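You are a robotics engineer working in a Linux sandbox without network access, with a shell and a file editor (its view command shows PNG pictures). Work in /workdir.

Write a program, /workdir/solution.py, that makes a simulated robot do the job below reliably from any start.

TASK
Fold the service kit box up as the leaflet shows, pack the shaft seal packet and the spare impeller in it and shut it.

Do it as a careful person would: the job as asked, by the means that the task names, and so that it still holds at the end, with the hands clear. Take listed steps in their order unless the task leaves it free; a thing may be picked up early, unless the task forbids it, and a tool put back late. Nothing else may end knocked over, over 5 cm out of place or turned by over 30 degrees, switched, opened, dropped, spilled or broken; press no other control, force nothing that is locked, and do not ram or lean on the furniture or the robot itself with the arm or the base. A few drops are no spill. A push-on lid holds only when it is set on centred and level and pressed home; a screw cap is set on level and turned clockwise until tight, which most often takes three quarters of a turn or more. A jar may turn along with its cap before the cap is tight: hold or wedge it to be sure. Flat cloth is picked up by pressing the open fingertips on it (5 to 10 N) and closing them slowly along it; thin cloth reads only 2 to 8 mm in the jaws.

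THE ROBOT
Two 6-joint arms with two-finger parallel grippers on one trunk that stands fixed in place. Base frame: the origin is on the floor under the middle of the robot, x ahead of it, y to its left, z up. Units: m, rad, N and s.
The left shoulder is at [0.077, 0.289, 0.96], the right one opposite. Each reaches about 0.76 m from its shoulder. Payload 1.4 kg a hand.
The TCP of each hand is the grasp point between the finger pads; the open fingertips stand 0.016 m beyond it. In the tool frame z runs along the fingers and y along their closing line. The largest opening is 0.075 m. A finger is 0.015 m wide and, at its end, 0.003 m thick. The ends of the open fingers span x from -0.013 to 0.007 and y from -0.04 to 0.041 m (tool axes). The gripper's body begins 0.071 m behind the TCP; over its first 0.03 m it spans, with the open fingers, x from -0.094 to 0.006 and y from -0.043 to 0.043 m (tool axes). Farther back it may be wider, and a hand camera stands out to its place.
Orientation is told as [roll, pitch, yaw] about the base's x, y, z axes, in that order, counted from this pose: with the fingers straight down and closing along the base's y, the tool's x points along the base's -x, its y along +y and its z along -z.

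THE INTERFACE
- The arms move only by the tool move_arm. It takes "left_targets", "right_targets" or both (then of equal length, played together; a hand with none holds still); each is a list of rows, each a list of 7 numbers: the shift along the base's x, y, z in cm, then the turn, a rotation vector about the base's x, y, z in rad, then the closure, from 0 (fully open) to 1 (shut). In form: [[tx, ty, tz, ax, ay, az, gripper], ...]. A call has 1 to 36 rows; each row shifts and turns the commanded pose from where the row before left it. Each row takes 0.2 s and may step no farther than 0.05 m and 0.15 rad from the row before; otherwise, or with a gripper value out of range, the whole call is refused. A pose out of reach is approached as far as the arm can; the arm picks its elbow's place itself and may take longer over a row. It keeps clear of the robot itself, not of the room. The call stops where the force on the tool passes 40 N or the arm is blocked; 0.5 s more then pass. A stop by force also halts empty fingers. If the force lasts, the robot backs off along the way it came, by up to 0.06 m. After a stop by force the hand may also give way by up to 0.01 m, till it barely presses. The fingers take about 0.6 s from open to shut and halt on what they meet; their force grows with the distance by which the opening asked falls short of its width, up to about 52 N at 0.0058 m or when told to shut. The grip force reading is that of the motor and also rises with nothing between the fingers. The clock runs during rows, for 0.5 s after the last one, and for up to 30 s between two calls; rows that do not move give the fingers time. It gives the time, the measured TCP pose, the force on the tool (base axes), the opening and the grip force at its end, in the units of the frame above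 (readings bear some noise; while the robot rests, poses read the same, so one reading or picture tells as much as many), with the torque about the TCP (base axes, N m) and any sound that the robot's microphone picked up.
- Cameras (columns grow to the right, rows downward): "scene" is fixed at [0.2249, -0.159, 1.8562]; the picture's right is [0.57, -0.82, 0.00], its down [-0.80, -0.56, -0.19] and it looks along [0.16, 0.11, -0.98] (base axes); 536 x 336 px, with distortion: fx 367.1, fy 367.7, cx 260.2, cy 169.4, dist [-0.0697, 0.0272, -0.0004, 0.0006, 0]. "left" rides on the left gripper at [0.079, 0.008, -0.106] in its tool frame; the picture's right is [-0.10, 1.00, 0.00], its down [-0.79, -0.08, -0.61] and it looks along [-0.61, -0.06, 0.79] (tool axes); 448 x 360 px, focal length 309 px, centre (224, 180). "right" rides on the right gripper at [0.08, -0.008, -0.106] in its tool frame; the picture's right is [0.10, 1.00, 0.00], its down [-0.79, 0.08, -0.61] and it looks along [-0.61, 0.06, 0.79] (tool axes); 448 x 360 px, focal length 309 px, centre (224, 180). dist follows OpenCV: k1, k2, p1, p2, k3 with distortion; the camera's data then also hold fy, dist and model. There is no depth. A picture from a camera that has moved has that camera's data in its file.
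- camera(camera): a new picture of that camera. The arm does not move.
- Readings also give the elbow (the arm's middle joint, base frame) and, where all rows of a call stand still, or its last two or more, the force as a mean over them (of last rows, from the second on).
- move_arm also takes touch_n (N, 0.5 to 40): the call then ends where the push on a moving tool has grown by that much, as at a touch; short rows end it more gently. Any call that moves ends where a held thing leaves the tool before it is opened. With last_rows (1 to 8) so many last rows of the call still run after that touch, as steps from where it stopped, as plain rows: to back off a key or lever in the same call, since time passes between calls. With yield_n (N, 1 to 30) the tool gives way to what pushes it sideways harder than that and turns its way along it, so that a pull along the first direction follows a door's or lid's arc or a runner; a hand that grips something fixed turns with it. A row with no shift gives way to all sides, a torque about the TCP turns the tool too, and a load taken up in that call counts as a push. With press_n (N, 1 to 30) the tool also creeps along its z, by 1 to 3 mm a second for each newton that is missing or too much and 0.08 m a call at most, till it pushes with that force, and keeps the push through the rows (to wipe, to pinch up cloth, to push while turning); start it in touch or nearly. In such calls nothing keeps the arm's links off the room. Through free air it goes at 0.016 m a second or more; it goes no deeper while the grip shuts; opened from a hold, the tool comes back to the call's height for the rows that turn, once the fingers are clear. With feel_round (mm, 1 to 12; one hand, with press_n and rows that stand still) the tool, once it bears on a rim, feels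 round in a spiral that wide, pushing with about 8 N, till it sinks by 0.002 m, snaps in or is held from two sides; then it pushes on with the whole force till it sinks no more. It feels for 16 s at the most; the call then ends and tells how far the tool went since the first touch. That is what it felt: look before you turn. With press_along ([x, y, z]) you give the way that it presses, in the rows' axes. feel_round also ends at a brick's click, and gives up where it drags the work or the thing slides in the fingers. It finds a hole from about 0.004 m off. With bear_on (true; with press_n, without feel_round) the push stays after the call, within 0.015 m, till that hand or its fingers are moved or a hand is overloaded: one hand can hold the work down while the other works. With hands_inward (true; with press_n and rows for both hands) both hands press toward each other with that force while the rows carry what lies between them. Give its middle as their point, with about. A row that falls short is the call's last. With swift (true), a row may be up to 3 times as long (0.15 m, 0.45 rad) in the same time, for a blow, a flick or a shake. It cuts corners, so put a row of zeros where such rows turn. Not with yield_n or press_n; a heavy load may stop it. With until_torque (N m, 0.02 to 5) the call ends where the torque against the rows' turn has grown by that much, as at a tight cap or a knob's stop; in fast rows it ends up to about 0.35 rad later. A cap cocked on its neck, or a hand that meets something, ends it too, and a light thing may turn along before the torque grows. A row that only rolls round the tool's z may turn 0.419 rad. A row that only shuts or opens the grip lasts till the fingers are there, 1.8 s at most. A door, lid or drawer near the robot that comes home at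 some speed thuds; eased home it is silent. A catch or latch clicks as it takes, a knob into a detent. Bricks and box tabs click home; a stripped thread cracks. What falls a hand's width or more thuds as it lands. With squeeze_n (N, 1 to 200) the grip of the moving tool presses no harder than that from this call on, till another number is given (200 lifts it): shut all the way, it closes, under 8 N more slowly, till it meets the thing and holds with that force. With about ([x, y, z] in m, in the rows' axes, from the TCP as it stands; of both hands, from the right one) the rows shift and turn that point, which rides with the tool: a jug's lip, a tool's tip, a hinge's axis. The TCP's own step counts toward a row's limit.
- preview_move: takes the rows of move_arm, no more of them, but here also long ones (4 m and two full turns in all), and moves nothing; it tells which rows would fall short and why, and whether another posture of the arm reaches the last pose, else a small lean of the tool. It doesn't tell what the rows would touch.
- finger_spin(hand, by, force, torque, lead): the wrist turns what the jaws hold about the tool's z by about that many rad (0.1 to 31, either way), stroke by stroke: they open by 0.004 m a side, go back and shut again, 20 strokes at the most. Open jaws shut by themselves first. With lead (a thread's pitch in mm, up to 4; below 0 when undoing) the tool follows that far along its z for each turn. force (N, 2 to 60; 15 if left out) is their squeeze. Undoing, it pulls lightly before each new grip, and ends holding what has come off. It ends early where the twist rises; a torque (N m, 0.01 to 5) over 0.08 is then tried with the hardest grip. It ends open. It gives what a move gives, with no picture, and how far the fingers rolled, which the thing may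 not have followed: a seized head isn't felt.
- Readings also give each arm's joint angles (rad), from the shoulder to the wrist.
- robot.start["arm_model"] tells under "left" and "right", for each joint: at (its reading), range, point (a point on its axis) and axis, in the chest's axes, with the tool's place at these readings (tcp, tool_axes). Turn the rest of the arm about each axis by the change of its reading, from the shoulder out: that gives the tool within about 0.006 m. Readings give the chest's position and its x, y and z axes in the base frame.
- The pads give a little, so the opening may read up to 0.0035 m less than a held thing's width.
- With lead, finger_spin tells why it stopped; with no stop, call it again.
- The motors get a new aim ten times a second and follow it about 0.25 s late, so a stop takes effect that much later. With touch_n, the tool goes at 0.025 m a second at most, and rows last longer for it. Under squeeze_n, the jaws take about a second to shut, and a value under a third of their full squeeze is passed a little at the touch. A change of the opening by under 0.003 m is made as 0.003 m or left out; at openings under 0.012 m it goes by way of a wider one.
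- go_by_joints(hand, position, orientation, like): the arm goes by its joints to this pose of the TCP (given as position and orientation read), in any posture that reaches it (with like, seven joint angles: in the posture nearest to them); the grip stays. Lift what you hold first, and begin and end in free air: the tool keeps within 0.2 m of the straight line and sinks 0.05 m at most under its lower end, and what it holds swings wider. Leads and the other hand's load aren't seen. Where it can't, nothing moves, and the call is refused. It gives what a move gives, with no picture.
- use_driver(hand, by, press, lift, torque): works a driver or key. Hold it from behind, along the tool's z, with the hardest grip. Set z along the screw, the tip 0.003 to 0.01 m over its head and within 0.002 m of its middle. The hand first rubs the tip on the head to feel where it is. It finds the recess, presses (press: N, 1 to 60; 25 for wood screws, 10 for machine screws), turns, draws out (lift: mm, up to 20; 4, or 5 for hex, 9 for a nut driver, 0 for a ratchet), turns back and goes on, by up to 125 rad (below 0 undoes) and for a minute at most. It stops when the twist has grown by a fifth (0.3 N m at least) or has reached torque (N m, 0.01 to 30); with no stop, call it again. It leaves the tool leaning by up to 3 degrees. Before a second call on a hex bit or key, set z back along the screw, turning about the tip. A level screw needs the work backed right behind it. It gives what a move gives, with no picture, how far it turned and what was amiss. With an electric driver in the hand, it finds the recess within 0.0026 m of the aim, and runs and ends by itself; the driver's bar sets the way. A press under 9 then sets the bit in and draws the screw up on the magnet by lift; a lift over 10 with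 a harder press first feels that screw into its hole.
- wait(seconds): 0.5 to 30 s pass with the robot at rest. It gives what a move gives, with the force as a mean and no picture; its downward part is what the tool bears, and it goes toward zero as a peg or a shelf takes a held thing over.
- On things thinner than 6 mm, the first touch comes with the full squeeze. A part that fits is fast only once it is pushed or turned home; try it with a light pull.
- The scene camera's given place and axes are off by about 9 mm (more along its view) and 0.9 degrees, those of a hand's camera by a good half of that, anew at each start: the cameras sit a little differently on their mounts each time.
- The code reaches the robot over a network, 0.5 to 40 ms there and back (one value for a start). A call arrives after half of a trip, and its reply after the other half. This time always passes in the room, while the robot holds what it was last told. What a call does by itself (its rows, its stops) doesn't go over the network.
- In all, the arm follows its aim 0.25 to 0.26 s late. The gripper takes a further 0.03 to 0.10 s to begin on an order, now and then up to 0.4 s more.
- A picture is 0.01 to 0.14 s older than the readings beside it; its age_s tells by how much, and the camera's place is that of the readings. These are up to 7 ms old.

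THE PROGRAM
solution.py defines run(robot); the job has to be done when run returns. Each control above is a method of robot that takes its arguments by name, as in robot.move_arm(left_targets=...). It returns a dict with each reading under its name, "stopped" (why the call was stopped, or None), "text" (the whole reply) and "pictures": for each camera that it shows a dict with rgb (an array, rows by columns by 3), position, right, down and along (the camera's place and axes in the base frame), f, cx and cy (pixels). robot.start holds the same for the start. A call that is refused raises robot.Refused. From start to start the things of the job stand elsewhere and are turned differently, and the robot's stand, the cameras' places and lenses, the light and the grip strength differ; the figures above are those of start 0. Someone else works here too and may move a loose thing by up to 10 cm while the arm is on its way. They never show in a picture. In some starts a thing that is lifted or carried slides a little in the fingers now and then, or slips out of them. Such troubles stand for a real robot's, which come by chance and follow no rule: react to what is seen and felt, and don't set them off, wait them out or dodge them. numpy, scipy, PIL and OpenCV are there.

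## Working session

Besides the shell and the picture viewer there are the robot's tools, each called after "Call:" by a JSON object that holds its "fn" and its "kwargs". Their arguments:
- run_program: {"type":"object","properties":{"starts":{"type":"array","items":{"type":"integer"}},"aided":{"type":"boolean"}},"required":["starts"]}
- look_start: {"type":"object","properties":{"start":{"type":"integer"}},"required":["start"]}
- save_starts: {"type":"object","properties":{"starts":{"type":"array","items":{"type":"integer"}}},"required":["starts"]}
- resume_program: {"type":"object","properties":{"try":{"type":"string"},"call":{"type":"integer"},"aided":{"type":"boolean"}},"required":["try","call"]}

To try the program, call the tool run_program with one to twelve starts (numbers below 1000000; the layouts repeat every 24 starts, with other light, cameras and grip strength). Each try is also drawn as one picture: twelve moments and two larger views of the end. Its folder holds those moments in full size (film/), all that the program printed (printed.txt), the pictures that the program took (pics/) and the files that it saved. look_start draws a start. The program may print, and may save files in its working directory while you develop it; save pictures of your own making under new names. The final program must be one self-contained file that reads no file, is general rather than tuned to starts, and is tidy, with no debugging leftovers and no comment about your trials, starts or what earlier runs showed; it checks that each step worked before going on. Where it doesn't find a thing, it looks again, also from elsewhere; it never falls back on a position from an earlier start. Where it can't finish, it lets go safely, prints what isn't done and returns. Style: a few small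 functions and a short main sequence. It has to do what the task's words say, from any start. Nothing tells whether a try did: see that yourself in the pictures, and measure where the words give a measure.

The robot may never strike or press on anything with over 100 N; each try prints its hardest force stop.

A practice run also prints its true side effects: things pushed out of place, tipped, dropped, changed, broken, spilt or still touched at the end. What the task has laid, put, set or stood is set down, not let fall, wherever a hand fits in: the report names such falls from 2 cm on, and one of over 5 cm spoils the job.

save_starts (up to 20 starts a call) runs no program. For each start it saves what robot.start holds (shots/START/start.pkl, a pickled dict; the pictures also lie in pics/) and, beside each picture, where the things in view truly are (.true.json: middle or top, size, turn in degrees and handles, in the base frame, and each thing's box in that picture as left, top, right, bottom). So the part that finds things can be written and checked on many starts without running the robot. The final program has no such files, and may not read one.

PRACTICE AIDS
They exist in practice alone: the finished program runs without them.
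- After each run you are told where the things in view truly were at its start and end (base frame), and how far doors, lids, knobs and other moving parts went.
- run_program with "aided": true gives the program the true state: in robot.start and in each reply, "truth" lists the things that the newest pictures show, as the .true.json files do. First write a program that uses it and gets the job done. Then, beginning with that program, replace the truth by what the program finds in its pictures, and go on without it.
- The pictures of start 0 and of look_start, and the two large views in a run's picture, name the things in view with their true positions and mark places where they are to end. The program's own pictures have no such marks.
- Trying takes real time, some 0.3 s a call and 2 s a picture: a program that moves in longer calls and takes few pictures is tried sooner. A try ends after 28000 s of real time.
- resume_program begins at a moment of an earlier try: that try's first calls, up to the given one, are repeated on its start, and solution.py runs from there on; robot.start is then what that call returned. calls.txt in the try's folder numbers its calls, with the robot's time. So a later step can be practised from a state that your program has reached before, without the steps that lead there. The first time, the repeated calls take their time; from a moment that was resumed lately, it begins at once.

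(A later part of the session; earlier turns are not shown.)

```bash
cd /workdir; cat dev/sb.sh; dev/sb.sh 121 200 30
```

```text
#!/bin/bash
# setbacks of a batch
for d in /workdir/runs/$1_*; do echo "--- $(basename $d): $(grep -o '== [a-z]*' $d/log.txt | tail -1)"; grep -E 'SETBACK|Error|   ! ' $d/log.txt | grep -v "heard: click" | sed 's/ l:.*//' | cut -c1-${2:-170} | head -${3:-12}; done
--- 121_start27: == 
   ! 266 ['stopped in row 2 (right hand): the force on the tool passed its limit at 40 N (the readings are from after the stop); the commanded pose is now the measured one']
266 SETBACK a move was cut short: stopped in row 2 (right hand): the force on the tool passed its limit at 40 N (the readings are from after the stop); the commanded pose is now the measured one
334 SETBACK the tabs did not click
431 SETBACK the tabs did not click
441 SETBACK the box is not where it was
530 SETBACK the tabs did not click
   ! 574 ['stopped in row 4 (right hand): the held thing left the tool; the commanded pose is now the measured one']
605 SETBACK the tabs did not click
711 SETBACK the tabs did not click
--- 121_start30: == shut
   ! 287 ['stopped in row 4 (right hand): the held thing left the tool; the commanded pose is now the measured one']
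356 SETBACK a flap could not be lifted
458 SETBACK the wing- does not stay folded
578 SETBACK the packet is not in the jaws
--- 121_start31: == 
377 SETBACK a flap could not be lifted
392 SETBACK a flap could not be lifted
492 SETBACK the wing- does not stay folded
   ! 504 ['stopped in row 1 (right hand): the arm was blocked (hand on something outside); the commanded pose is now the measured one']
504 SETBACK a move was cut short: stopped in row 1 (right hand): the arm was blocked (hand on something outside); the commanded pose is now the measured one
519 SETBACK a flap could not be lifted
644 SETBACK the back wall does not stay up
685 SETBACK the back wall does not stay up
726 SETBACK the back wall does not stay up
764 SETBACK the back wall does not stay up
777 SETBACK the lid's flap was missed
819 SETBACK the back wall does not stay up
832 SETBACK the lid's flap was missed
--- 121_start32: == 
   ! 288 ['stopped in row 8 (right hand): the held thing left the tool; the commanded pose is now the measured one']
495 SETBACK the back wall does not stay up
533 SETBACK the back wall does not stay up
571 SETBACK the back wall does not stay up
609 SETBACK the back wall does not stay up
622 SETBACK the lid's flap was missed
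664 SETBACK the back wall does not stay up
702 SETBACK the back wall does not stay up
--- 121_start33: == shut
   ! 278 ['stopped in row 3 (right hand): the held thing left the tool; the commanded pose is now the measured one']
560 SETBACK the lid has sprung open
609 SETBACK the lid has sprung open
658 SETBACK the lid has sprung open
707 SETBACK the lid has sprung open
756 SETBACK the lid has sprung open
--- 121_start35: == 
   ! 275 ['stopped in row 9 (right hand): the held thing left the tool; the commanded pose is now the measured one']
   ! 282 ['stopped in row 8 (right hand): the force on the tool passed its limit at 40 N (the readings are from after the stop); the commanded pose is now the measured one']
282 SETBACK a move was cut short: stopped in row 8 (right hand): the force on the tool passed its limit at 40 N (the readings are from after the stop); the commanded pose is now the measured one
529 SETBACK the back wall does not stay up
567 SETBACK the back wall does not stay up
592 SETBACK the lid's flap was missed
634 SETBACK the back wall does not stay up
672 SETBACK the back wall does not stay up
725 SETBACK the back wall does not stay up
738 SETBACK the lid's flap was missed
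--- 121_start38: == shut
   ! 43 ['stopped in row 6 (right hand): the held thing left the tool; the commanded pose is now the measured one']
43 SETBACK a move was cut short: stopped in row 6 (right hand): the held thing left the tool; the commanded pose is now the measured one
   ! 261 ['stopped in row 5 (right hand): the held thing left the tool; the commanded pose is now the measured one']
   ! 263 ['stopped in row 9 (right hand): the held thing left the tool; the commanded pose is now the measured one']
   ! 269 ['stopped in row 2 (right hand): the held thing left the tool; the commanded pose is now the measured one']
   ! 271 ['stopped in row 3 (right hand): the held thing left the tool; the commanded pose is now the measured one']
--- 121_start39: == 
--- 121_start44: == 
   ! 279 ['stopped in row 16 (right hand): the held thing left the tool; the commanded pose is now the measured one']
   ! 284 ['stopped in row 5 (right hand): the held thing left the tool; the commanded pose is now the measured one']
   ! 291 ['stopped in row 9 (right hand): the held thing left the tool; the commanded pose is now the measured one']
   ! 292 ['stopped in row 6 (right hand): the held thing left the tool; the commanded pose is now the measured one']
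   ! 297 ['stopped in row 3 (right hand): the held thing left the tool; the commanded pose is now the measured one']
   ! 298 ['stopped in row 2 (right hand): the held thing left the tool; the commanded pose is now the measured one']
   ! 300 ['stopped in row 9 (right hand): the held thing left the tool; the commanded pose is now the measured one']
   ! 301 ['stopped in row 4 (right hand): the held thing left the tool; the commanded pose is now the measured one']
   ! 306 ['stopped in row 5 (right hand): the held thing left the tool; the commanded pose is now the measured one']
   ! 313 ['stopped in row 10 (right hand): the held thing left the tool; the commanded pose is now the measured one']
318 SETBACK the tabs did not click
374 SETBACK the inner wall does not go down
412 SETBACK the inner wall does not go down
450 SETBACK the inner wall does not go down
517 SETBACK the tabs did not click
527 SETBACK the box is not where it was
598 SETBACK the tabs did not click
--- 121_start45: == 
42 SETBACK the box is not where it was
52 SETBACK the box is not where it was
62 SETBACK the box is not where it was
68 SETBACK the box is not where it was
74 SETBACK the box is not where it was
80 SETBACK the box is not where it was
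88 SETBACK the box is not where it was
--- 121_start46: == 
   ! 293 ['stopped in row 9 (right hand): the force on the tool passed its limit at 40 N (the readings are from after the stop); the commanded pose is now the measured one']
293 SETBACK a move was cut short: stopped in row 9 (right hand): the force on the tool passed its limit at 40 N (the readings are from after the stop); the commanded pose is now the measured one
529 SETBACK the back wall does not stay up
567 SETBACK the back wall does not stay up
605 SETBACK the back wall does not stay up
643 SETBACK the back wall does not stay up
681 SETBACK the back wall does not stay up
719 SETBACK the back wall does not stay up
757 SETBACK the back wall does not stay up
--- 121_start47: == 
554 SETBACK the back wall does not stay up
592 SETBACK the back wall does not stay up
633 SETBACK the back wall does not stay up
671 SETBACK the back wall does not stay up
709 SETBACK the back wall does not stay up
762 SETBACK the back wall does not stay up
800 SETBACK the back wall does not stay up
```

```bash
cd /workdir; cat dev/p6.py
```

```text
from p5 import *
from contextlib import suppress

# ---------------------------------------------------------------- the job


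def map_table(rig, overview):
    box = rig.box_cells(overview.eye)
    table = overview.find_table(box)
    rig.table, rig.leaflet = filled(table | ~grown(~box, 12)), overview.find_leaflet(box, table | box)
    if rig.leaflet.any():
        rig.leaflet_distance = distance_to(rig.leaflet)
        toward = GRID[rig.leaflet] - rig.belief.origin
        rig.leaflet_lean = 0.4 * unit(toward[np.linalg.norm(toward, axis=1).argmin()] * [1, 1, 0])


def survey(rig):
    """Find the blank, learn the errors of both arms and of the scene camera on it, and map the table."""
    belief, before = rig.belief, rig.robot.start["pictures"]["scene"]
    hidden = rig.hidden(View(before))
    withdraw(rig, *HANDS)
    picture = rig.picture("scene")
    picture = dict(picture, rgb=np.where(hidden[..., None], picture["rgb"], before["rgb"]))
    overview = rig.overview("scene", picture, hidden)
    place, yaw, _ = overview.find_box(vec(420, 100, TABLE), range(-180, 180, 4), belief.angles, 400)
    place, yaw, agrees = overview.find_box(place, yaw + np.arange(-4, 4.1), belief.angles, 30)
    if agrees < 0.7:
        raise Stuck("the blank is not to be seen")
    belief.place_box(place, yaw)
    rig.use_box_frame()
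    map_table(rig, overview)
    for name in HANDS:
        calibrate(rig, name)
        withdraw(rig, name)
    rig.scene_shift = (belief.origin - place) * [1, 1, 0]
    map_table(rig, rig.overview("scene", picture, hidden))
    look_down(rig, *VANTAGES[0])
    rig.table = filled(rig.table | rig.overview("right").find_table(rig.table))
    rig.table_depth = distance_to(~rig.table) - distance_to(rig.table)
    rig.items = {item: (vec(900, 0, TABLE), 0) for item in SIZES}
    for item in SIZES:
        find_item(rig, item)


# Where the arms can do each step: poses of the box (x, y, yaw) that span such a region, the handiest first.
# Then the points of the box that need the table under them, with the margin that each wants.
BAYS = {
    "sides": ([(405, 70, 62), (400, 0, 60), (385, 160, 55), (455, 130, 75), (430, 20, 74), (360, 50, 58), (420, 170, 64)],
              [(-149, 0, 35), (149, 0, 35), (0, 50, 60)]),
    "ear-": ([(405, 70, 55), (400, -70, 25), (400, 60, 28), (500, -40, 30), (385, 160, 55), (440, 110, 68), (380, 0, 62)],
             [(0, 20, 60)]),
    "ear+": ([(375, -10, 12), (345, -60, 30), (345, 50, 12), (350, 85, -5), (400, -60, 15), (400, 35, -5), (425, -20, -5)],
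             [(0, 20, 60), (0, 160, 40)]),
    "front": ([(412, 60, 27), (350, -50, 30), (360, 130, 20), (420, 130, 30), (470, 50, 20), (450, -50, 0), (370, 90, 0)],
              [(0, -195, 35), (-45, -72, 20), (0, 20, 60)]),
    "back ear+": ([(412, 60, 27), (360, -40, 30), (370, 130, 10), (435, 50, 25), (430, 135, 25), (400, 130, 42)],
                  [(0, 20, 60)]),
    "flap": ([(412, 60, 27), (405, -60, 25), (405, 95, 28), (420, 110, 40), (500, -50, 22), (490, 50, 28), (420, -60, 40)],
             [(0, 326, 35), (0, 200, 60), (0, 0, 50)]),
    "wing-": ([(485, 0, 39), (440, -80, 42), (445, 110, 45), (480, 130, 55), (560, -50, 29), (560, 10, 36), (510, -70, 32)],
              [(-136, 215, 35), (0, 0, 50)]),
    "wing+": ([(485, 0, 39), (434, -70, 25), (434, 35, 25), (470, 35, 38), (525, -30, 40), (500, 40, 41), (445, -10, 12)],
              [(0, 215, 60), (0, 0, 50)]),
    "back": ([(422, 48, 8), (400, 130, 5), (455, 50, 8), (450, 130, 20), (440, -30, 0), (400, 30, 3), (435, 85, 15)],
             [(-86, 0, 15), (0, 0, 60)]),
    "lid": ([(415, 30, 12), (360, -60, 25), (360, 85, 15), (420, 70, 25), (460, -10, 10), (440, -60, 0), (400, 40, 0),
             (440, 55, 8)],
            [(-60, -60, 15), (0, 0, 60)]),
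}
ROLLED = np.array([90 * (n.startswith(("side", "front")) or n in ("top", "inner")) for n in NAMES])


def best_pose(rig, bay, now, angles):
    """The pose in a bay where the box is well borne and clear of the leaflet; the present one if it will do."""
    corners, supports = (np.array(part, float) for part in BAYS[bay])
    poses = np.random.default_rng(0).dirichlet(np.full(len(corners), 0.2), 1500) @ corners
    outside = np.linalg.norm((poses - now) / POSE_SCALE, axis=1).min() > 1
    poses = np.r_[[now], poses]

    def placed(points):
        return poses[:, None] * [1, 1, 0] + points @ expm(poses[:, 2:] * DEG * Z).swapaxes(1, 2)

    overhang = np.maximum(supports[:, 2] - lookup(rig.table_depth, placed(supports * [1, 1, 0])), 0).sum(1)
    leaflet = lookup(rig.leaflet_distance, placed(box_outline(0 * Z, 0, angles)[::8]), 999).min(1)
    cost = overhang / 12 + (np.maximum(70 - leaflet, 0) / 30) ** 2 + np.linalg.norm((poses - corners[0]) / POSE_SCALE, axis=1) / 15
    cost[0] += 99 if outside else -0.9
    return poses[cost.argmin()]


def swept(start, goal, angles):
    """The cells that the box passes over between two poses."""
    return silhouette([hull for x, y, yaw in np.linspace(start, goal, 8) for hull in box_hulls(vec(x, y, TABLE), yaw, angles)])


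def room_needed(rig, first):
    """The part of the table that the box will need from one bay on."""
    cells, now, bays = rig.box_cells(), rig.belief.pose, list(BAYS)
    for k in range(bays.index(first), len(bays)):
        angles = ROLLED * (k > bays.index("front"))
        before, now = now, best_pose(rig, bays[k], now, angles)
        cells |= swept(before, now, angles)
    return cells


def clear_way(rig, way, bay):
    """Put aside any item that lies in the way, unless it is in the box."""
    for item in rig.items:
        for _ in range(4):
            see_item(rig, item, "scene", 1000)
            gap = lookup(distance_to(way), rig.items[item][0][None])
            if gap > RADIUS[item] + 14 or np.linalg.norm(item_place(rig, item)) < 75:
                break
            put_aside(rig, item, way, room_needed(rig, bay))


def bring_box(rig, bay):
    """Move the box to where the arms can do the next step."""
    for _ in range(8):
        now = rig.belief.pose
        goal = best_pose(rig, bay, now, rig.belief.angles)
        if np.linalg.norm((goal - now) / POSE_SCALE) < 1:
            return
        print("bring", bay, now, goal)
        clear_way(rig, swept(now, goal, rig.belief.angles), bay)
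        walls = [wall for wall in ("side+", "side-") if rig.belief.angle(wall) > 75]
        if walls:
            slide_box(rig, goal, grips(rig, walls))
        else:
            drag_blank(rig, now + (goal - now) / max(1, np.linalg.norm((goal - now) / vec(130, 130, 28))))
    raise Stuck("the box could not be brought within reach")


def make_room(rig):
    clear_way(rig, room_needed(rig, "sides"), "sides")


def fold_side(rig, panel):
    fold_flap(rig, panel, pins(rig, BASE_PLACES, {panel: 152}), 152, 82)


def lid_pins(rig, places, state):
    """Holds with a fingertip well out on the lid, but short of its flap."""
    holds = pins(rig, places, state)
    foremost = holds.tips[:, 1] + OPEN / 2 * np.abs(holds.axes[:, 1, 1])
    return holds._replace(cost=holds.cost + np.maximum(190 - foremost, 0) / 40 + np.maximum(foremost - 252, 0) / 10)


def fold_wing(rig, panel):
    if panel == "wing-":
        holds = lid_pins(rig, LID_PLACES + 20 * X, {panel: 138})
    else:
        holds = pins(rig, WING_HOLDS, {panel: 138}, opening=SHUT)
    fold_flap(rig, panel, holds, 152, 84)


def turn_ear(rig, m, n):
    panel = ("front" if n < 0 else "back") + " ear" + "+-"[m < 0]
    fold_ear(rig, m, n, grips(rig) if (m, n) == (1, 1) else pins(rig, np.r_[BASE_PLACES[::2], LID_PLACES], {panel: 141}))


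def fold_front(rig):
    fold_flap(rig, "front", pins(rig, FRONT_HOLDS), 92, 22)


def fold_inner(rig):
    if rig.clicks < 2:
        if rig.retries:
            fold_front(rig)
        roll_front(rig, pins(rig, FRONT_HOLDS))
    rig.belief.loosen(3, 1)
    for panel in np.array(NAMES)[ROLLED > 0]:
        rig.belief.expect(panel, 90, 1.5)


def fold_lid_flap(rig):
    fold_flap(rig, "flap", lid_pins(rig, LID_PLACES, {"flap": 135}), 135, 60)


def raise_back(rig):
    if rig.retries:
        rig.belief.expect("lid", rig.belief.angle("lid"), 20)
    if not rig.retries or review(rig, "back") < 32:
        push_back_up(rig, lift_lid(rig))
    if review(rig, "back") < 30:
        raise Stuck("the back wall does not stay up")


STEPS = [
    ("make room on the table", None, make_room),
    ("fold the left side wall up", "sides", fold_side, "side-"),
    ("fold the right side wall up", "sides", fold_side, "side+"),
    ("turn the left front ear in", "ear-", turn_ear, -1, -1),
    ("turn the right front ear in", "ear+", turn_ear, 1, -1),
    ("fold the front wall up", "front", fold_front),
    ("roll the inner wall in till its tabs click", "front", fold_inner),
    ("turn the right back ear in", "back ear+", turn_ear, 1, 1),
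    ("turn the left back ear in", "flap", turn_ear, -1, 1),
    ("fold the lid's flap", "flap", fold_lid_flap),
    ("fold the lid's left wing", "wing-", fold_wing, "wing-"),
    ("fold the lid's right wing", "wing+", fold_wing, "wing+"),
    ("fold the back wall up", "back", raise_back),
    ("pack the seal packet", "lid", pack, "packet"),
    ("pack the impeller", "lid", pack, "impeller"),
    ("shut the lid", "lid", shut_lid),
]


def let_go(rig):
    """Stop whatever was going on and take both hands away, the higher one first unless the other is in its way."""
    for name, arm in rig.arms.items():
        arm.rewind(arm.done)
        rig.to(name, force=0 * Z)
    for name in 2 * sorted(HANDS, key=lambda name: -rig.at(name)[0][2]):
        with suppress(Stuck):
            withdraw(rig, name)


def attempt(rig, bay, step, *arguments):
    """Do a step; after a setback let go, look at the box again and try in another way."""
    for rig.retries in range(7):
        try:
            if rig.retries:
                let_go(rig)
                find_box_again(rig)
            if bay:
                bring_box(rig, bay)
            return step(rig, *arguments)
        except Stuck as trouble:
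            setback = trouble
            rig.debug(f"SETBACK {trouble}", "left")
    raise setback
```

```bash
cd /workdir; sed -n 1,380p dev/p3.py
```

```text
from p2 import *
from collections import namedtuple
from itertools import product
from scipy.spatial.distance import cdist
HOLD = 18
MOST_GIVE = 118.0
SHUT = 1.0

# ---------------------------------------------------------------- choosing postures

POSE_SCALE = vec(14, 14, 4)
READY = {"left": vec(245, 420, 930), "right": vec(300, -330, 930)}


def rate(rig, name, tips, axes, force, opening=OPEN):
    """How well an arm follows each path (1 is comfortable, below 0 impossible), and where its balls pass.

    The robot's own guards watch the commanded posture, which a press leads far beyond the true one: both count.
    """
    shoulder = rig.arms[name].shoulder
    joints, margin = rig.joints_for(name, tips, axes)
    tcp, R, joint_axes, points = chain(shoulder, joints)
    lever = np.cross(joint_axes, (tcp + R @ TIP)[..., None, :] - points)
    lag = np.sum(lever * (force @ rig.axes.T)[..., None, :], -1) / STIFFNESS
    lag /= np.maximum(np.linalg.norm(np.sum(lever * lag[..., None], -2), axis=-1, keepdims=True) / MOST_GIVE, 1)
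    margin = np.min([margin, 0.03 + np.minimum(joints + lag - JOINT_LOW, JOINT_HIGH - joints - lag).min(-1),
                     5 * (0.25 - np.abs(lag).max(-1))], 0)
    joints = np.concatenate([joints, joints + lag], -2)
    balls = balls_of(shoulder, joints, np.tile(np.broadcast_to(opening, len(force)), 2)[:, None, None])
    camera = balls[..., :margin.shape[-1], 6, 2].min(-1) - TABLE - 45
    worst = np.min([margin.min(-1) / 0.15, rig.room(balls).min(-1) / 20, camera / 20], 0)
    return np.minimum(worst, 1) - 0.1 * np.abs(joints[..., 5]).max(-1), balls


def clearance(points, tips, axes, opening):
    """Distance from a hand in each pose to the nearest of the points."""
    local = np.einsum("...ki,...ij->...kj", points - tips[..., None, :], axes)
    x, y, back = local[..., 0], np.abs(local[..., 1]) - opening / 2, -local[..., 2]
    fingers = np.max([-back, x - 7, (-x - 6 - 1.1 * back) / 1.5, -x - 96, (y - 3 - 0.5 * back) / 1.1, y - 58], 0)
    return np.minimum(fingers, np.linalg.norm(local + TIP - BALLS[6], axis=-1) - 35).min(-1)


def postures(leans, step):
    """Tool axes with the fingers leaning in all directions and the camera on all sides, and their lean."""
    choices = list(product(leans, range(0, 360, step), range(0, 360, step)))
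    return np.array([leaning(toward, lean) @ upright(side) for lean, toward, side in choices]), np.array(choices)[:, 0]


def level_postures(leans, step):
    """Tool axes with both fingertips at one height, and their lean."""
    choices = list(product(leans, range(0, 360, step)))
    return np.array([leaning(side, lean) @ upright(side) for lean, side in choices]), np.abs(choices)[:, 0]


PUSH_AXES, PUSH_LEAN = postures((8, 18, 28, 38), 30)


def panel_frame(rig, name, **angles):
    """Rotation and shift of a panel in the box frame, with some creases set to other angles."""
    values = [angles.get(n, rig.belief.angle(n)) for n in NAMES]
    rotations, shifts = fold_up(np.zeros(3), 0, values)[:2]
    return (rotations, shifts) if name is None else (rotations[NAMES.index(name)], shifts[NAMES.index(name)])


def raised_card(rig, *states, skip=None):
    """Outline points of the card that stand above the table, now and in the states to come."""
    points, kept = [], np.array(NAMES)[EDGE_PANEL] != skip
    for angles in ({},) + states:
        rotations, shifts = panel_frame(rig, None, **angles)
        points.append((np.einsum("nij,nj->ni", rotations[EDGE_PANEL], EDGE_POINT) + shifts[EDGE_PANEL])[kept][::3])
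    points = np.concatenate(points)
    return np.r_[points[points[:, 2] > 12], [-1000 * Z]]


# ways for one hand to keep the box still: fingertip places, tool axes, costs, the downward force, and the jaws' opening
Holds = namedtuple("Holds", "tips axes cost press opening")


def pins(rig, places, *states, opening=OPEN):
    """The fingertips press the card down: apart, they keep it from turning too; shut, they need less room."""
    axes, lean = level_postures(range(-36, 37, 12), 15) if opening == OPEN else postures((10, 22, 34), 30)
    tips, axes, lean = np.repeat(places, len(axes), 0), np.tile(axes, (len(places), 1, 1)), np.tile(lean, len(places))
    room = clearance(raised_card(rig, *states), tips, axes, opening)
    return Holds(tips + 6 * np.abs(axes[:, 2, :1]) * Z, axes, lean / 150 + np.maximum(1.5 - room / 6, 0), HOLD, opening)


def grips(rig, panels=("side+", "side-"), press=0, *states):
    """The jaws take a raised side wall or wing from above."""
    tips, axes, cost = [], [], []
    for panel in panels:
        card, flap = raised_card(rig, *states, skip=panel), FLAPS[panel]
        for slide, side, lean in product(np.linspace(-1.2, 1.2, 6) * flap.slides[-1], (90, 270), range(-30, 41, 10)):
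            tips.append(flap.crease + slide * Y + (flap.length - 27) * Z)
            axes.append(leaning(side, -lean) @ upright(side))
            cost.append(abs(lean) / 150 + max(2 - clearance(card, tips[-1], axes[-1], 50) / 5, 0))
    return Holds(np.array(tips), np.array(axes), np.array(cost), press, 0)


def hold_cost(rig, holds):
    """The holds' own costs, and those of pressing where the table does not back the card."""
    spread = holds.opening / 2 * holds.axes[:, :, 1]
    return holds.cost + holds.press / 300 * (rig.overhang(holds.tips + spread) + rig.overhang(holds.tips - spread))


def best_of(scores, places, count):
    """The highest scores in each neighbourhood of places."""
    group = np.unique(np.round(places / 20), axis=0, return_inverse=True)[1].ravel()
    order = np.argsort(-scores)
    return np.concatenate([order[group[order] == g][:count] for g in range(group.max() + 1)])


def gaps(postures, path):
    """For each posture of one arm, the least distance from it to the other arm along a path."""
    distance = cdist(postures.reshape(-1, 3), path.reshape(-1, 3)).reshape(len(postures), len(RADII), -1, len(RADII))
    return (distance.min(2) - RADII - RADII[:, None]).min((1, 2))


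def share_out(rig, tips, axes, force, opening, cost, holds):
    """Pick the working hand and one of its paths, and the other hand's hold."""
    best = (-np.inf,)
    for name in HANDS:
        work, a = rate(rig, name, tips, axes, force, opening)
        hold, b = rate(rig, other(name), holds.tips[:, None] + [0 * Z, 70 * Z], np.stack([holds.axes] * 2, 1),
                       np.array([-holds.press * Z, 0 * Z]), vec(holds.opening, OPEN))
        work, hold = work - cost, hold - rig.vary(hold_cost(rig, holds))
        shortlist = best_of(hold, holds.tips, 30)
        for i in sorted(best_of(work, tips[:, 1], 20), key=lambda i: -work[i]):
            twist = np.abs(np.cross(tips[i] - holds.tips[shortlist, None], force)[..., 2]).max(-1) * (holds.opening > 0)
            total = work[i] + hold[shortlist] - np.maximum(twist - 75 - 3 * holds.opening, 0) / 200
            j, total = shortlist[total > best[0]], total[total > best[0]]
            if len(j):
                gap = np.minimum(*(gaps(b[j, 2 * k], half) for k, half in enumerate(np.split(a[i], 2))))
                total += np.interp(gap, (-100, 23, 40), (-12.6, -0.3, 0))
                k = total.argmax()
                best = max(best, (total[k], name, i, j[k], (work[i], hold[j[k]], gap[k])))
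    return best


# ---------------------------------------------------------------- holding and moving the box

def lift_off(rig, name):
    """Let go and raise the hand."""
    arm = rig.arms[name]
    if arm.width == 0:
        rig.to(name, force=0 * Z)
        rig.jaws(name, min(arm.opening + 30, OPEN))
        rig.play(may_slip=True)
    rig.to(name, force=0 * Z)
    arm.point = TIP
    p = rig.at(name, commanded=True)[0]
    rig.to(name, p + max(np.clip(150 - p[2], 0, 30), 90 - p[2]) * Z, speed=100)


def withdraw(rig, *names):
    """Take the hands to their own sides."""
    for name in names:
        if np.linalg.norm(rig.arms[name].pose()[0] - READY[name]) > 25:
            lift_off(rig, name)
            rig.travel(name, rig.local(READY[name]), rig.axes.T @ leaning(0, 15) @ upright(180), width=OPEN)
            rig.play(may_slip=True)
        if name in rig.adrift:
            rig.resync(name)


def hover(rig, name, tip, axes, width=OPEN):
    rig.arms[name].point = TIP
    rig.travel(name, tip, axes, width)
    rig.stay(name)
    rig.play()


def peer(rig, place, distance, sides, hands=HANDS):
    """Hover near a place, with a camera on one of its sides and turned toward it. Returns the hand."""
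    choices = list(product(sides, (0, 12, 24)))
    tips = np.array([place + distance * heading(side) for side, _ in choices])
    axes = np.array([leaning(side, -lean) @ upright(side) for side, lean in choices])
    scores = []
    for name in hands:
        score, balls = rate(rig, name, tips[:, None], axes[:, None], np.zeros((1, 3)))
        gap = gaps(balls[:, 0], rig.arms[other(name)].balls())
        scores.append(score + np.minimum(gap / 10 - 3, 0) - np.array(choices)[:, 1] / 100)
    hand, i = np.unravel_index(rig.vary(np.array(scores)).argmax(), np.shape(scores))
    print("peer", hands[hand], round(scores[hand][i], 2), np.array(choices[i]))
    hover(rig, hands[hand], tips[i], axes[i])
    return hands[hand]


def approach(rig, name, tip, axes):
    """Hover at a place in the box frame and see exactly where the box is, from elsewhere if need be."""
    origin, inward = rig.origin, (rig.local(rig.arms[name].shoulder) - tip) * [1, 1, 0]
    for view in range(3):
        if view < 2:
            hover(rig, name, tip + view * (70 * Z + max(1 - 440 / np.linalg.norm(inward), 0) * inward), axes)
        else:
            peer(rig, vec(0, 30, 170), 60, range(0, 360, 30), (name,))
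        share = rig.look(name)
        print("look", name, round(share, 2))
        if share > 0.55:
            break
    else:
        raise Stuck("the box's outline is not to be seen")
    if np.linalg.norm(rig.origin - origin) > 35:
        raise Stuck("the box is not where it was")
    if view:
        hover(rig, name, tip, axes)


def take_hold(rig, name, holds, j):
    place = holds.tips[j]
    approach(rig, name, place + 80 * Z, holds.axes[j])
    if holds.opening == 0:
        rig.to(name, place + 45 * Z, width=50, speed=100)
        rig.to(name, place)
        rig.play()
        if not nip(rig, name, 25):
            raise Stuck("a wall was missed")
    else:
        rig.jaws(name, holds.opening)
        rig.to(name, place + 14 * Z, speed=100)
        rig.to(name, place, speed=25)
    rig.to(name, force=-min(holds.press, MOST_GIVE / rig.arms[name].give(Z)) * Z)
    rig.play()
    rig.debug("hold", name)


def find_box_again(rig):
    belief = rig.belief
    place, yaw, agrees = rig.overview("scene").find_box(belief.origin, belief.x[3] + np.arange(-40, 41, 2), belief.angles, 160)
    print("again", place, yaw, round(agrees, 2))
    if agrees > 0.7 and np.linalg.norm((vec(*place[:2], yaw) - belief.pose) / POSE_SCALE) > 2:
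        belief.place_box(place, yaw)
        rig.use_box_frame()
    belief.loosen(6, 2)


def way_to(rig, pose):
    """The shift in the box frame and the turn that lead to a pose."""
    return rig.local(vec(*pose[:2], rig.origin[2])), pose[2] - rig.belief.x[3]


def slide_box(rig, pose, holds):
    """Take the box by a wall and slide it over the table to a pose, or as far toward it as one hand can go."""
    stages, best = [(0, 70), (0, 0), (0.5, 0), (1, 0), (1, 70)], (-np.inf,)
    for share, name in product((1, 0.7, 0.5, 0.3), HANDS):
        shift, twist = (share * part for part in way_to(rig, pose))
        tips = np.stack([holds.tips @ turn(Z, u * twist).T + u * shift + up * Z for u, up in stages], 1)
        axes = np.stack([turn(Z, u * twist) @ holds.axes for u, _ in stages], 1)
        score = rate(rig, name, tips, axes, np.zeros((5, 3)))[0] - rig.vary(holds.cost) + share / 2
        if score.max() > best[0]:
            best = score.max(), name, score.argmax(), shift, twist, tips
    score, name, j, shift, twist, tips = best
    print("slide", name, round(score, 2), holds.tips[j], shift, round(twist))
    take_hold(rig, name, holds, j)
    p0, R0 = rig.at(name)
    count = int(max(np.linalg.norm(tips[j, 3] - tips[j, 1]) / 10, abs(twist) / 3)) + 1
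    for u in np.arange(1, count + 1) / count:
        T = turn(Z, u * twist)
        rig.to(name, T @ holds.tips[j] + u * shift + 2 * Z, T @ holds.axes[j])
    rig.stay(name)
    rig.play()
    rig.debug("slid", name)
    p1, R1 = rig.at(name)
    turned = logm(R1 @ R0.T)[2] / DEG
    rig.belief.x[:2] += (rig.axes @ (p1 - turn(Z, turned) @ p0))[:2]
    rig.belief.x[3] += turned
    rig.belief.loosen(8, 4)
    rig.use_box_frame()
    lift_off(rig, name)
    rig.to(name, rig.at(name, commanded=True)[0] + 25 * Z, width=OPEN)
    rig.stay(name, 3)
    rig.play()
    share = rig.look(name)
    print("look", round(share, 2))
    withdraw(rig, name)


DRAG_PLACES = np.array([[x, y, CARD] for x in (-60, 0, 60) for y in (-160, -105, -50, 0, 50, 105, 160, 240)]
                       + [[x, y, CARD] for x in (-112, 112) for y in (-50, 0, 50)])


def drag_blank(rig, pose, press=9):
    """Slide and turn the flat blank under the fingertips of both hands."""
    shift, twist = way_to(rig, pose)

    def moved(places, u):
        return places @ turn(Z, u * twist).T + u * shift

    stages = [(0, 70), (0, 0), (0.5, 0), (1, 0), (1, 70)]
    axes, lean = postures((5, 15, 25), 45)
    tips = np.stack([moved(DRAG_PLACES, u) + up * Z for u, up in stages], 1)
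    force = np.array([-press * Z * (up == 0) for _, up in stages])
    scores, balls, picks = [], [], []
    for name in HANDS:
        score, passed = rate(rig, name, np.repeat(tips[:, None], len(axes), 1),
                             np.broadcast_to(axes[:, None], (len(tips), len(axes), 5, 3, 3)), force, 0)
        picks.append((score - lean / 100).argmax(1))
        scores.append(rig.vary((score - lean / 100).max(1)) - rig.overhang(tips).max(1) / 8)
        balls.append(passed[np.arange(len(tips)), picks[-1]])
    gap = (np.linalg.norm(balls[0][:, None, :, :, None] - balls[1][:, :, None], axis=-1) - RADII - RADII[:, None]).min((2, 3, 4))
    total = (scores[0][:, None] + scores[1] + np.minimum(gap / 12 - 3, 0)
             + np.minimum(cdist(DRAG_PLACES, DRAG_PLACES) / 300, 1))
    pair = np.unravel_index(total.argmax(), total.shape)
    print("drag", total[pair], DRAG_PLACES[list(pair)].ravel(), gap[pair])
    places = dict(zip(HANDS, DRAG_PLACES[list(pair)]))
    for name, i, pick in zip(HANDS, pair, picks):
        approach(rig, name, places[name] + 70 * Z, axes[pick[i]])
    for name, place in places.items():
        rig.to(name, place + 14 * Z, width=1)
        rig.to(name, place, speed=25)
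        rig.to(name, force=-press * Z)
    rig.play()
    before = np.array([rig.at(name)[0] for name in HANDS])
    count = int(max(np.linalg.norm(moved(p, 1) - p) for p in before) / 10) + 1
    for u in np.arange(1, count + 1) / count:
        for name, place in zip(HANDS, before):
            drag = 0.35 * press * unit(moved(place, u + 0.01) - moved(place, u) + 1e-9)
            rig.to(name, moved(place, u), force=drag - press * Z, speed=200)
    for name in HANDS:
        rig.stay(name, 2)
    rig.play()
    after = np.array([rig.at(name)[0] for name in HANDS])
    rig.debug(f"dragged {(after - moved(before, 1)).ravel()}")
    for name in HANDS:
        rig.to(name, force=-press * Z)
        rig.to(name, force=np.zeros(3))
        rig.to(name, rig.at(name, commanded=True)[0] + 70 * Z, speed=100)
        rig.to(name, width=OPEN)
        rig.stay(name, 4)
    rig.play()
    turned = bearing((after[0] - after[1]) @ turn(Z, bearing(before[0] - before[1])))
    rig.belief.place_box(rig.origin + rig.axes @ (after - before @ turn(Z, turned).T).mean(0), rig.belief.x[3] + turned)
    shares = [rig.look(name) for name in HANDS]
    print("looks", np.round(shares, 2).tolist())
    withdraw(rig, *HANDS)


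# ---------------------------------------------------------------- folding

# where a point of the hand is to be, the tool axes, the jaws' opening, that point, the way it pushes, and its force
Station = namedtuple("Station", "place axes opening point normal force")


def team_up(rig, choices, route, cost, holds):
    """Hold the box with one hand and bring the other over the start of the best route. Returns hand and choice."""
    def above(station):
        return station._replace(place=station.place * [1, 1, 0] + max(80, station.place[2] + 40) * Z, opening=OPEN, force=0 * Z)

    routes = [[above(r[0]), *r, above(r[-2])] for r in (route(*choice) for choice in choices)]
    tips = np.array([[s.place + s.axes @ (TIP - s.point) for s in r] for r in routes])
    axes = np.array([[s.axes for s in r] for r in routes])
    score, name, i, j, parts = share_out(rig, tips, axes, np.array([s.force for s in routes[0]]),
                                         np.array([s.opening for s in routes[0]]), rig.vary(cost), holds)
    print(name, np.array(parts), choices[i], "hold", holds.tips[j], holds.axes[j, :, 2] * 10, holds.axes[j, :, 0] * 10)
    take_hold(rig, other(name), holds, j)
    rig.belief.loosen(2, 1.5)
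    approach(rig, name, tips[i, 0], axes[i, 0])
    rig.vantage = tips[i, -1], axes[i, -1]
    return name, choices[i]


def measure(rig, name, panel):
    """Read a crease's angle in this hand's picture. Returns the share of the box's outline that agrees."""
    picture = rig.picture(name)
    rig.belief.loosen(3, 1)
    rig.belief.expect(panel, rig.overview(name, picture).find_angle(rig.belief, panel), 6)
    coarse = rig.belief.angle(panel)
    share = rig.look(name, picture)
    print("measure", panel, coarse, round(share, 2), round(rig.belief.angle(panel)))
    return share


def inspect(rig, name, panel, expected, least):
    """Check a crease from above the finished work, and withdraw both hands."""
    rig.belief.expect(panel, expected, 6)
    lift_off(rig, name)
    hover(rig, name, *rig.vantage)
    measure(rig, name, panel)
    withdraw(rig, name, other(name))
    if rig.belief.angle(panel) < least:
        raise Stuck(f"the {panel} does not stay folded")
```

```bash
cd /workdir; sed -n 380,706p dev/p3.py
```

```text
        raise Stuck(f"the {panel} does not stay folded")


def review(rig, panel):
    """Look along a crease and return its angle."""
    R, t = panel_frame(rig, panel)
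    _, _, axis, outline = PANELS[panel]
    middle, axis = R @ vec(*np.mean(outline, 0), 0) + t, R @ axis
    above = middle * [1, 1, 0] + 140 * Z
    if abs(axis[2]) > 0.7:
        name = peer(rig, above, 0, range(0, 360, 30))
    else:
        name = peer(rig, above, 125, bearing(axis) + vec(-15, 0, 15, 165, 180, 195))
    measure(rig, name, panel)
    withdraw(rig, name, other(name))
    return rig.belief.angle(panel)


def sweep(rig, routes, rows_held=15):
    """Lead each hand through its stations.

    A soft arm only keeps to its path if it is led by the card's resistance, so that push is corrected on the way.
    """
    more = {name: np.zeros(3) for name in routes}
    for k, stations in enumerate(zip(*(route + route[-1:] * 2 for route in routes.values()))):
        for name, s in zip(routes, stations):
            rig.arms[name].point = s.point
            rig.to(name, s.place, s.axes, s.force + more[name], s.opening, speed=40)
            rig.stay(name)
        rig.play(may_slip=True)
        for name, s in zip(routes, stations):
            error = (s.place - rig.at(name)[0]) * (k > 0)
            more[name] += error / vec(11, 11, 8) if s.normal is None else error @ s.normal * s.normal / 10
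            more[name] *= min(1, 3 / max(np.linalg.norm(more[name]), 1e-6))
            rig.debug(f"swept {s.place} {more[name]}", name)
    rig.stay(name, rows_held)
    rig.play()
    rig.debug("held", name)


def slack_start(stations):
    return [stations[0]._replace(force=0 * Z)] + stations[1:]


def back_off(rig, name, stations):
    for s in stations[::-1]:
        rig.arms[name].point = s.point
        rig.to(name, s.place, s.axes, 0 * Z, s.opening)


def set_after(held):
    """The angle to which a crease springs back."""
    return 0.635 * held - 6


def jaws_across(out, side, lean, tilt):
    """Tool axes with the jaws closing across a crease; the fingers lean along it and tilt toward the free edge."""
    along = np.cross(out, Z)
    return turn(along, tilt) @ turn(out, lean) @ upright(bearing(along) + side)


def finger(out, axes, opening):
    """The fingertip that lies farther along `out`, in the tool frame."""
    return TIP + np.sign(out @ axes[:, 1]) * opening / 2 * Y


# a point on its crease, the direction to its free edge, its length, the force that bends it there, places along it,
# and the angle at which it rests
Flap = namedtuple("Flap", "crease out length bend slides rest", defaults=[0])
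FLAPS = {"flap": Flap(FLAP * Y, Y, 44.7, 4.2, (-35, 0, 35)), "front": Flap(-END * Y, -Y, 109.2, 2.3, (-12, 0, 12))}
for _m, _tag in ((1, "+"), (-1, "-")):
    FLAPS["side" + _tag] = Flap(_m * SIDE * X, _m * X, 53.5, 3.7, (-40, -20, 0, 20, 40))
    FLAPS["wing" + _tag] = Flap(_m * WING * X + 215 * Y, _m * X, 45.5, 3.7, (-20, -8, 4))
EDGE_PUSH, CARRIED = 8.3, 0.72


def hook_choices(flap):
    """Places along the crease, sides for the camera, leans and tilts, with their costs."""
    choices = list(product(flap.slides, (0, 180), range(-24, 25, 6), (-8, -18, -28)))
    return choices, [(lean / 35) ** 2 + abs(slide) / 300 + tilt / 100 for slide, _, lean, tilt in choices]


def hook_route(flap, angles, slide, side, lean, tilt):
    """The outer finger at the flat flap's edge, and then behind the flap at each of the angles."""
    crease, out, length, bend, _, rest = flap
    crease = crease + slide * np.abs(np.cross(out, Z)) + 6 * abs(np.sin(lean * DEG)) * Z
    axes = jaws_across(out, side, lean, -7)
    stations = [Station(crease + length * out, axes, OPEN, finger(out, axes, OPEN), -out, -3 * Z - EDGE_PUSH * out)]
    for angle in angles:
        now, opening = np.interp(angle, (70, 125), (-7, tilt)), np.interp(angle, (60, 100), (OPEN, 26))
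        T, axes = turn(np.cross(out, Z), angle), jaws_across(out, side, lean, now)
        overlap = np.interp(angle, (35, 55, 85, 100, 135), (11, 8, 13, 13, 9))
        place = T @ (length * out - CARD / 2 * Z - overlap * turn(np.cross(out, Z), max(90 - angle + now, 0)) @ out)
        place[2] = max(2, place[2] + CARD / 2)
        push = bend * np.clip((angle - rest) / (0.575 * rest + 10), 0, 1)
        stations.append(Station(crease + place, axes, opening, finger(out, axes, opening), T @ Z if angle < 50 else None,
                                push * T @ (Z - np.interp(angle, (35, 70), (1, 0)) * out)))
    return stations


def lift_edge(rig, name, flap, edge, axes, effort):
    """Press a finger's pad against a flat flap's edge and carry the edge up by friction.

    Returns how far from the crease the finger ends: one that has slipped over the edge is much nearer.
    """
    holder, out = other(name), flap.out
    held, press = rig.arms[holder].force @ rig.axes, effort * min(EDGE_PUSH, 3.2 * flap.bend)
    rig.to(name, edge + 9 * out + 16 * Z, axes, speed=100)
    rig.stay(name)
    rig.to(name, edge + 9 * out, speed=25)
    rig.to(name, force=-4 * Z)
    rig.to(name, edge, force=-4 * Z - 6 * out, speed=15)
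    rig.to(holder, force=held + 2 * out)
    rig.stay(name, 2)
    rig.play()
    rig.debug("at edge", name)
    crease = rig.at(name)[0] * [1, 1, 0] + edge[2] * Z - flap.length * out
    rig.to(name, force=-2 * Z - press * out)
    rig.to(holder, force=held + (press - 4.5) * out)
    for angle in np.r_[0:18:2, 18:40:3]:
        T = turn(np.cross(out, Z), angle)
        rig.to(name, crease + flap.length * T @ out, force=T @ (flap.bend * min(0.08 + angle / 16.5, 1) * Z - press * out))
    rig.stay(name, 2)
    rig.play()
    along, short = (rig.at(name)[0] - crease) @ T @ np.stack([out, -Z], 1)
    rig.debug(f"lifted {along:.0f} {short:.0f}", name)
    if along > CARRIED * flap.length:
        if short > 10:
            rig.to(name, force=rig.arms[name].force @ rig.axes + min((short - 5) / 9, 1.3) * T @ Z)
            rig.play()
        rig.call("wait", seconds=2.5)
        rig.debug("dwelt", name)
    rig.to(name, force=np.zeros(3))
    rig.to(holder, force=held)
    rig.to(name, crease + (flap.length + 12) * out + 38 * Z)
    return along


def lift_flap(rig, name, flap, choice):
    """Raise a flap's edge far enough for a finger to get behind it, and put the finger there."""
    edge, = hook_route(flap, (), *choice)
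    rig.arms[name].point = edge.point
    if flap.rest > 8:
        rig.to(name, edge.place + 12 * flap.out + 75 * Z)
    else:
        for tilt, effort in ((-7, 1.04), (-4, 1.11), (-8, 1.11), (-5, 1.16), (-10, 1.16), (-7, 1.22)):
            along = lift_edge(rig, name, flap, edge.place, jaws_across(flap.out, *choice[1:3], tilt), effort)
            if along > min(CARRIED * flap.length, flap.length - 26):
                break
        if along <= CARRIED * flap.length:
            raise Stuck("a flap could not be lifted")
    rig.to(name, edge.place + 12 * flap.out + 2 * Z, edge.axes)
    rig.play(); rig.debug("released", name)


def bear_down(rig, name, station, depth):
    """Press ever harder till the finger has sunk by the given depth, and hold it there."""
    way = unit(station.force / np.linalg.norm(station.force) - Z)
    rig.to(name, force=8 * way)
    rig.stay(name, 3)
    rig.play()
    start, force, sunk = rig.at(name)[0], 8, 0
    for _ in range(25):
        force = np.clip(force + np.clip((depth - sunk) / 4, -1, 1.5), 8, 20)
        rig.to(name, start + sunk * unit(station.force), force=force * way)
        rig.stay(name)
        rig.play()
        sunk = (rig.at(name)[0] - start) @ unit(station.force)
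        rig.debug(f"bear {force:.1f} {sunk:.1f}", name)
        if sunk > depth - 1:
            break
    rig.to(name, force=(force - 3) * way)
    rig.stay(name, 15)
    rig.play()
    rig.debug("held", name)


def fold_flap(rig, panel, holds, over, least):
    """Lift a flap's edge, hook the finger behind it, carry it past upright and hold it till the crease has set."""
    children = [child for child in NAMES if PANELS[child][0] == panel]
    if rig.retries:
        for child in children:
            rig.belief.expect(child, rig.belief.angle(child), 18)
        if review(rig, panel) > least + 2:
            return
    flap = FLAPS[panel]._replace(rest=max(rig.belief.angle(panel), 0))
    choices, cost = hook_choices(flap)
    name, choice = team_up(rig, choices, lambda *c: hook_route(flap, (60, min(100, over), over), *c), cost, holds)
    lift_flap(rig, name, flap, choice)
    for child in children:
        rig.belief.expect(child, -28 if "ear" in child else 24, 10)
    if panel.startswith(("side", "wing")):
        stations = hook_route(flap, np.linspace(15, 138, 13), *choice)[1:]
        sweep(rig, {name: slack_start(stations)}, 0)
        bear_down(rig, name, stations[-1], (10.5 if "side" in panel else 5) + 4 * (flap.rest > 70))
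    else:
        flap = flap._replace(length=min(flap.length, 97))
        stations = hook_route(flap, np.arange(over, 10, -11)[::-1], *choice)[1:]
        sweep(rig, {name: slack_start(stations)})
    back_off(rig, name, stations[5:])
    inspect(rig, name, panel, set_after(over), least)


BASE_PLACES = np.array([[x, y, CARD] for x in range(-40, 41, 20) for y in range(-60, 61, 20)])
LID_PLACES = np.array([[x, y, CARD] for x in range(-60, 61, 20) for y in (165, 185, 205, 220, 235)])
WING_HOLDS = np.array([[x, y, CARD] for x in (10, -10, -30) for y in (197, 215, 233)])


def nip(rig, name, squeeze=20):
    """Shut the jaws and tell whether they hold a single sheet of card."""
    rig.jaws(name, 0)
    rig.play(squeeze_n=squeeze)
    rig.debug("nipped", name)
    return 1 < rig.arms[name].opening < 4.5


def fold_ear(rig, m, n, holds):
    """Take an ear by its upper edge, swing it in past square and hold it till its crease has set."""
    wall, panel = "side" + "+-"[m < 0], ("front" if n < 0 else "back") + " ear" + "+-"[m < 0]

    def route(side, lean, early, count=5):
        stations = []
        for k, angle in enumerate(np.linspace(rig.belief.angle(panel) + early, 148, count)):
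            R, t = panel_frame(rig, panel, **{panel: angle, wall: min(rig.belief.angle(wall), 88)})
            toward = bearing(n * R[:, 1])
            stations.append(Station(R @ vec(m * 126, n * (EAR + 37), CARD / 2) + t,
                                    leaning(toward, lean) @ upright(toward + side), 0 if k else 60, TIP, None, 0 * Z))
        return stations

    if rig.retries and review(rig, panel) > 85:
        return
    choices = list(product((0, 180), range(-24, 25, 6), (8, 22)))
    name, choice = team_up(rig, choices, route, [(lean / 40) ** 2 + early / 200 for _, lean, early in choices], holds)
    first, *stations = route(*choice, 18)
    rig.to(name, first.place + 25 * Z, first.axes, width=66)
    rig.to(name, first.place)
    rig.play()
    if not nip(rig, name):
        raise Stuck("the " + panel + " was missed")
    for s in stations:
        rig.to(name, s.place, s.axes, 0.7 * Z)
    sweep(rig, {name: [stations[-1]._replace(force=0.7 * Z)] * 3}, 30)
    back_off(rig, name, stations[11:])
    inspect(rig, name, panel, set_after(148), 82)


FRONT_HOLDS = np.array([[x, y, CARD] for x in (-25, 0, 25) for y in (15, 30, 45, 55)])
RAISE_HOLDS = np.array([[x, y, CARD] for x in (-25, 0, 25) for y in (10, 25, 40)])
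# the angles of the front wall, its top and its inner wall; how far along that the finger pushes; how hard ahead and down
ROLL = [(15, 10, 0, 52, 0, 0), (28, 10, 0, 44, 0, 0), (40, 10, 0, 38, 0.5, 0), (52, 10, 0, 32, 1.5, 0), (64, 12, 0, 28, 2, 0),
        (76, 15, 0, 26, 2.5, 0), (88, 20, 2, 26, 3, 0.5), (90, 32, 5, 26, 4, 2), (90, 46, 7, 26, 4, 4), (90, 60, 8, 26, 4, 6),
        (90, 74, 9, 26, 3, 7), (90, 88, 10, 26, 2, 8), (90, 90, 14, 28, 2, 8), (90, 90, 22, 30, 2, 8),
        (90, 90, 32, 32, 1, 7), (90, 90, 42, 35, 0, 7), (90, 90, 50, 39, 0, 6), (90, 90, 57, 43, 0, 5), (90, 90, 62, 46, 0, 4)]


def click_tabs(rig, name):
    """Pinch the rolled wall flat, wring the eased jaws down it till its tabs click, and press its top level."""
    arm = rig.arms[name]
    for squeeze in (15, 35, 45, 55):
        if arm.opening > 10:
            rig.jaws(name, 0)
            rig.stay(name, 5)
            rig.play(may_slip=True, squeeze_n=squeeze)
            rig.debug("pinched", name)
    if arm.opening > 10:
        raise Stuck("the inner wall does not go down")
    arm.point, arm.aim, flat = TIP, arm.joints, arm.opening
    wall, axes = rig.at(name)[0] * [1, 1, 0], rig.at(name)[1]

    def pinch(width):
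        rig.to(name, force=0 * Z)
        rig.jaws(name, 13)
        rig.to(name, wall + 16 * Z, axes, force=2 * Z)
        rig.play(may_slip=True, squeeze_n=200)
        rig.jaws(name, width)
        rig.stay(name, 4)
        rig.play(may_slip=True)
        rig.debug("eased", name)

    for ease in (0.8, 1.1, 0.6, 0.8, 1.4, 0.4):
        if rig.clicks < 2:
            pinch(flat + ease)
            rig.to(name, force=-15 * Z)
            for twist in (7, -7, 7, 0):
                rig.to(name, R=turn(Y, twist) @ axes)
            rig.play(may_slip=True)
            rig.debug("slid", name)
            pinch(flat - 1)
    rig.to(name, force=0 * Z)
    rig.jaws(name, 26)
    rig.play(may_slip=True, squeeze_n=30)
    rig.to(name, wall + 72 * Z)
    rig.jaws(name, 2)
    rig.to(name, wall + 57 * Z + Y, speed=25)
    rig.to(name, force=-16 * Z)
    rig.stay(name, 15)
    rig.play()
    rig.debug("topped", name)
    if rig.clicks < 2:
        raise Stuck("the tabs did not click")


def roll_front(rig, holds):
    """Push the front wall upright, roll its inner wall over the ears and squeeze the two together till the tabs click."""
    def route(slide, side, lean, tilt, steps=[ROLL[k] for k in (0, 6, 11, -1)]):
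        stations = []
        for front, top, inner, radius, ahead, down in steps:
            R, t = panel_frame(rig, "inner", front=front, top=top, inner=inner)
            place, normal = R @ vec(slide, -136.5 - radius, 0) + t, R[:, 2]
            axes = jaws_across(-Y, side, lean, -np.interp(top + inner, (90, 140), (tilt, 0)))
            opening = np.interp(top + inner, (100, 125), (58, place[1] + END + 6))
            back = np.array([[0, 0, 0], [0, 3, 0], [0, 7.5, -13]]) * [1, np.sign(axes[1, 1]), 1] @ axes.T
            stations.append(Station(place - (back @ normal).max() * normal, axes, opening, finger(Y, axes, opening),
                                    None, vec(0, ahead, -down)))
        return stations

    choices = list(product((-15, 0, 15), (0, 180), range(-24, 25, 6), (-10, 0, 10, 20)))
    name, choice = team_up(rig, choices, route, [(lean / 35) ** 2 + abs(slide) / 300 - tilt / 50
                                                 for slide, _, lean, tilt in choices], holds)
    rig.jaws(name, 58)
    sweep(rig, {name: route(*choice, ROLL)}, 2)
    for panel in ("top", "inner"):
        rig.belief.expect(panel, 90, 20)
    rig.belief.expect("front", 90, 5)
    click_tabs(rig, name)
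    withdraw(rig, name, other(name))
```

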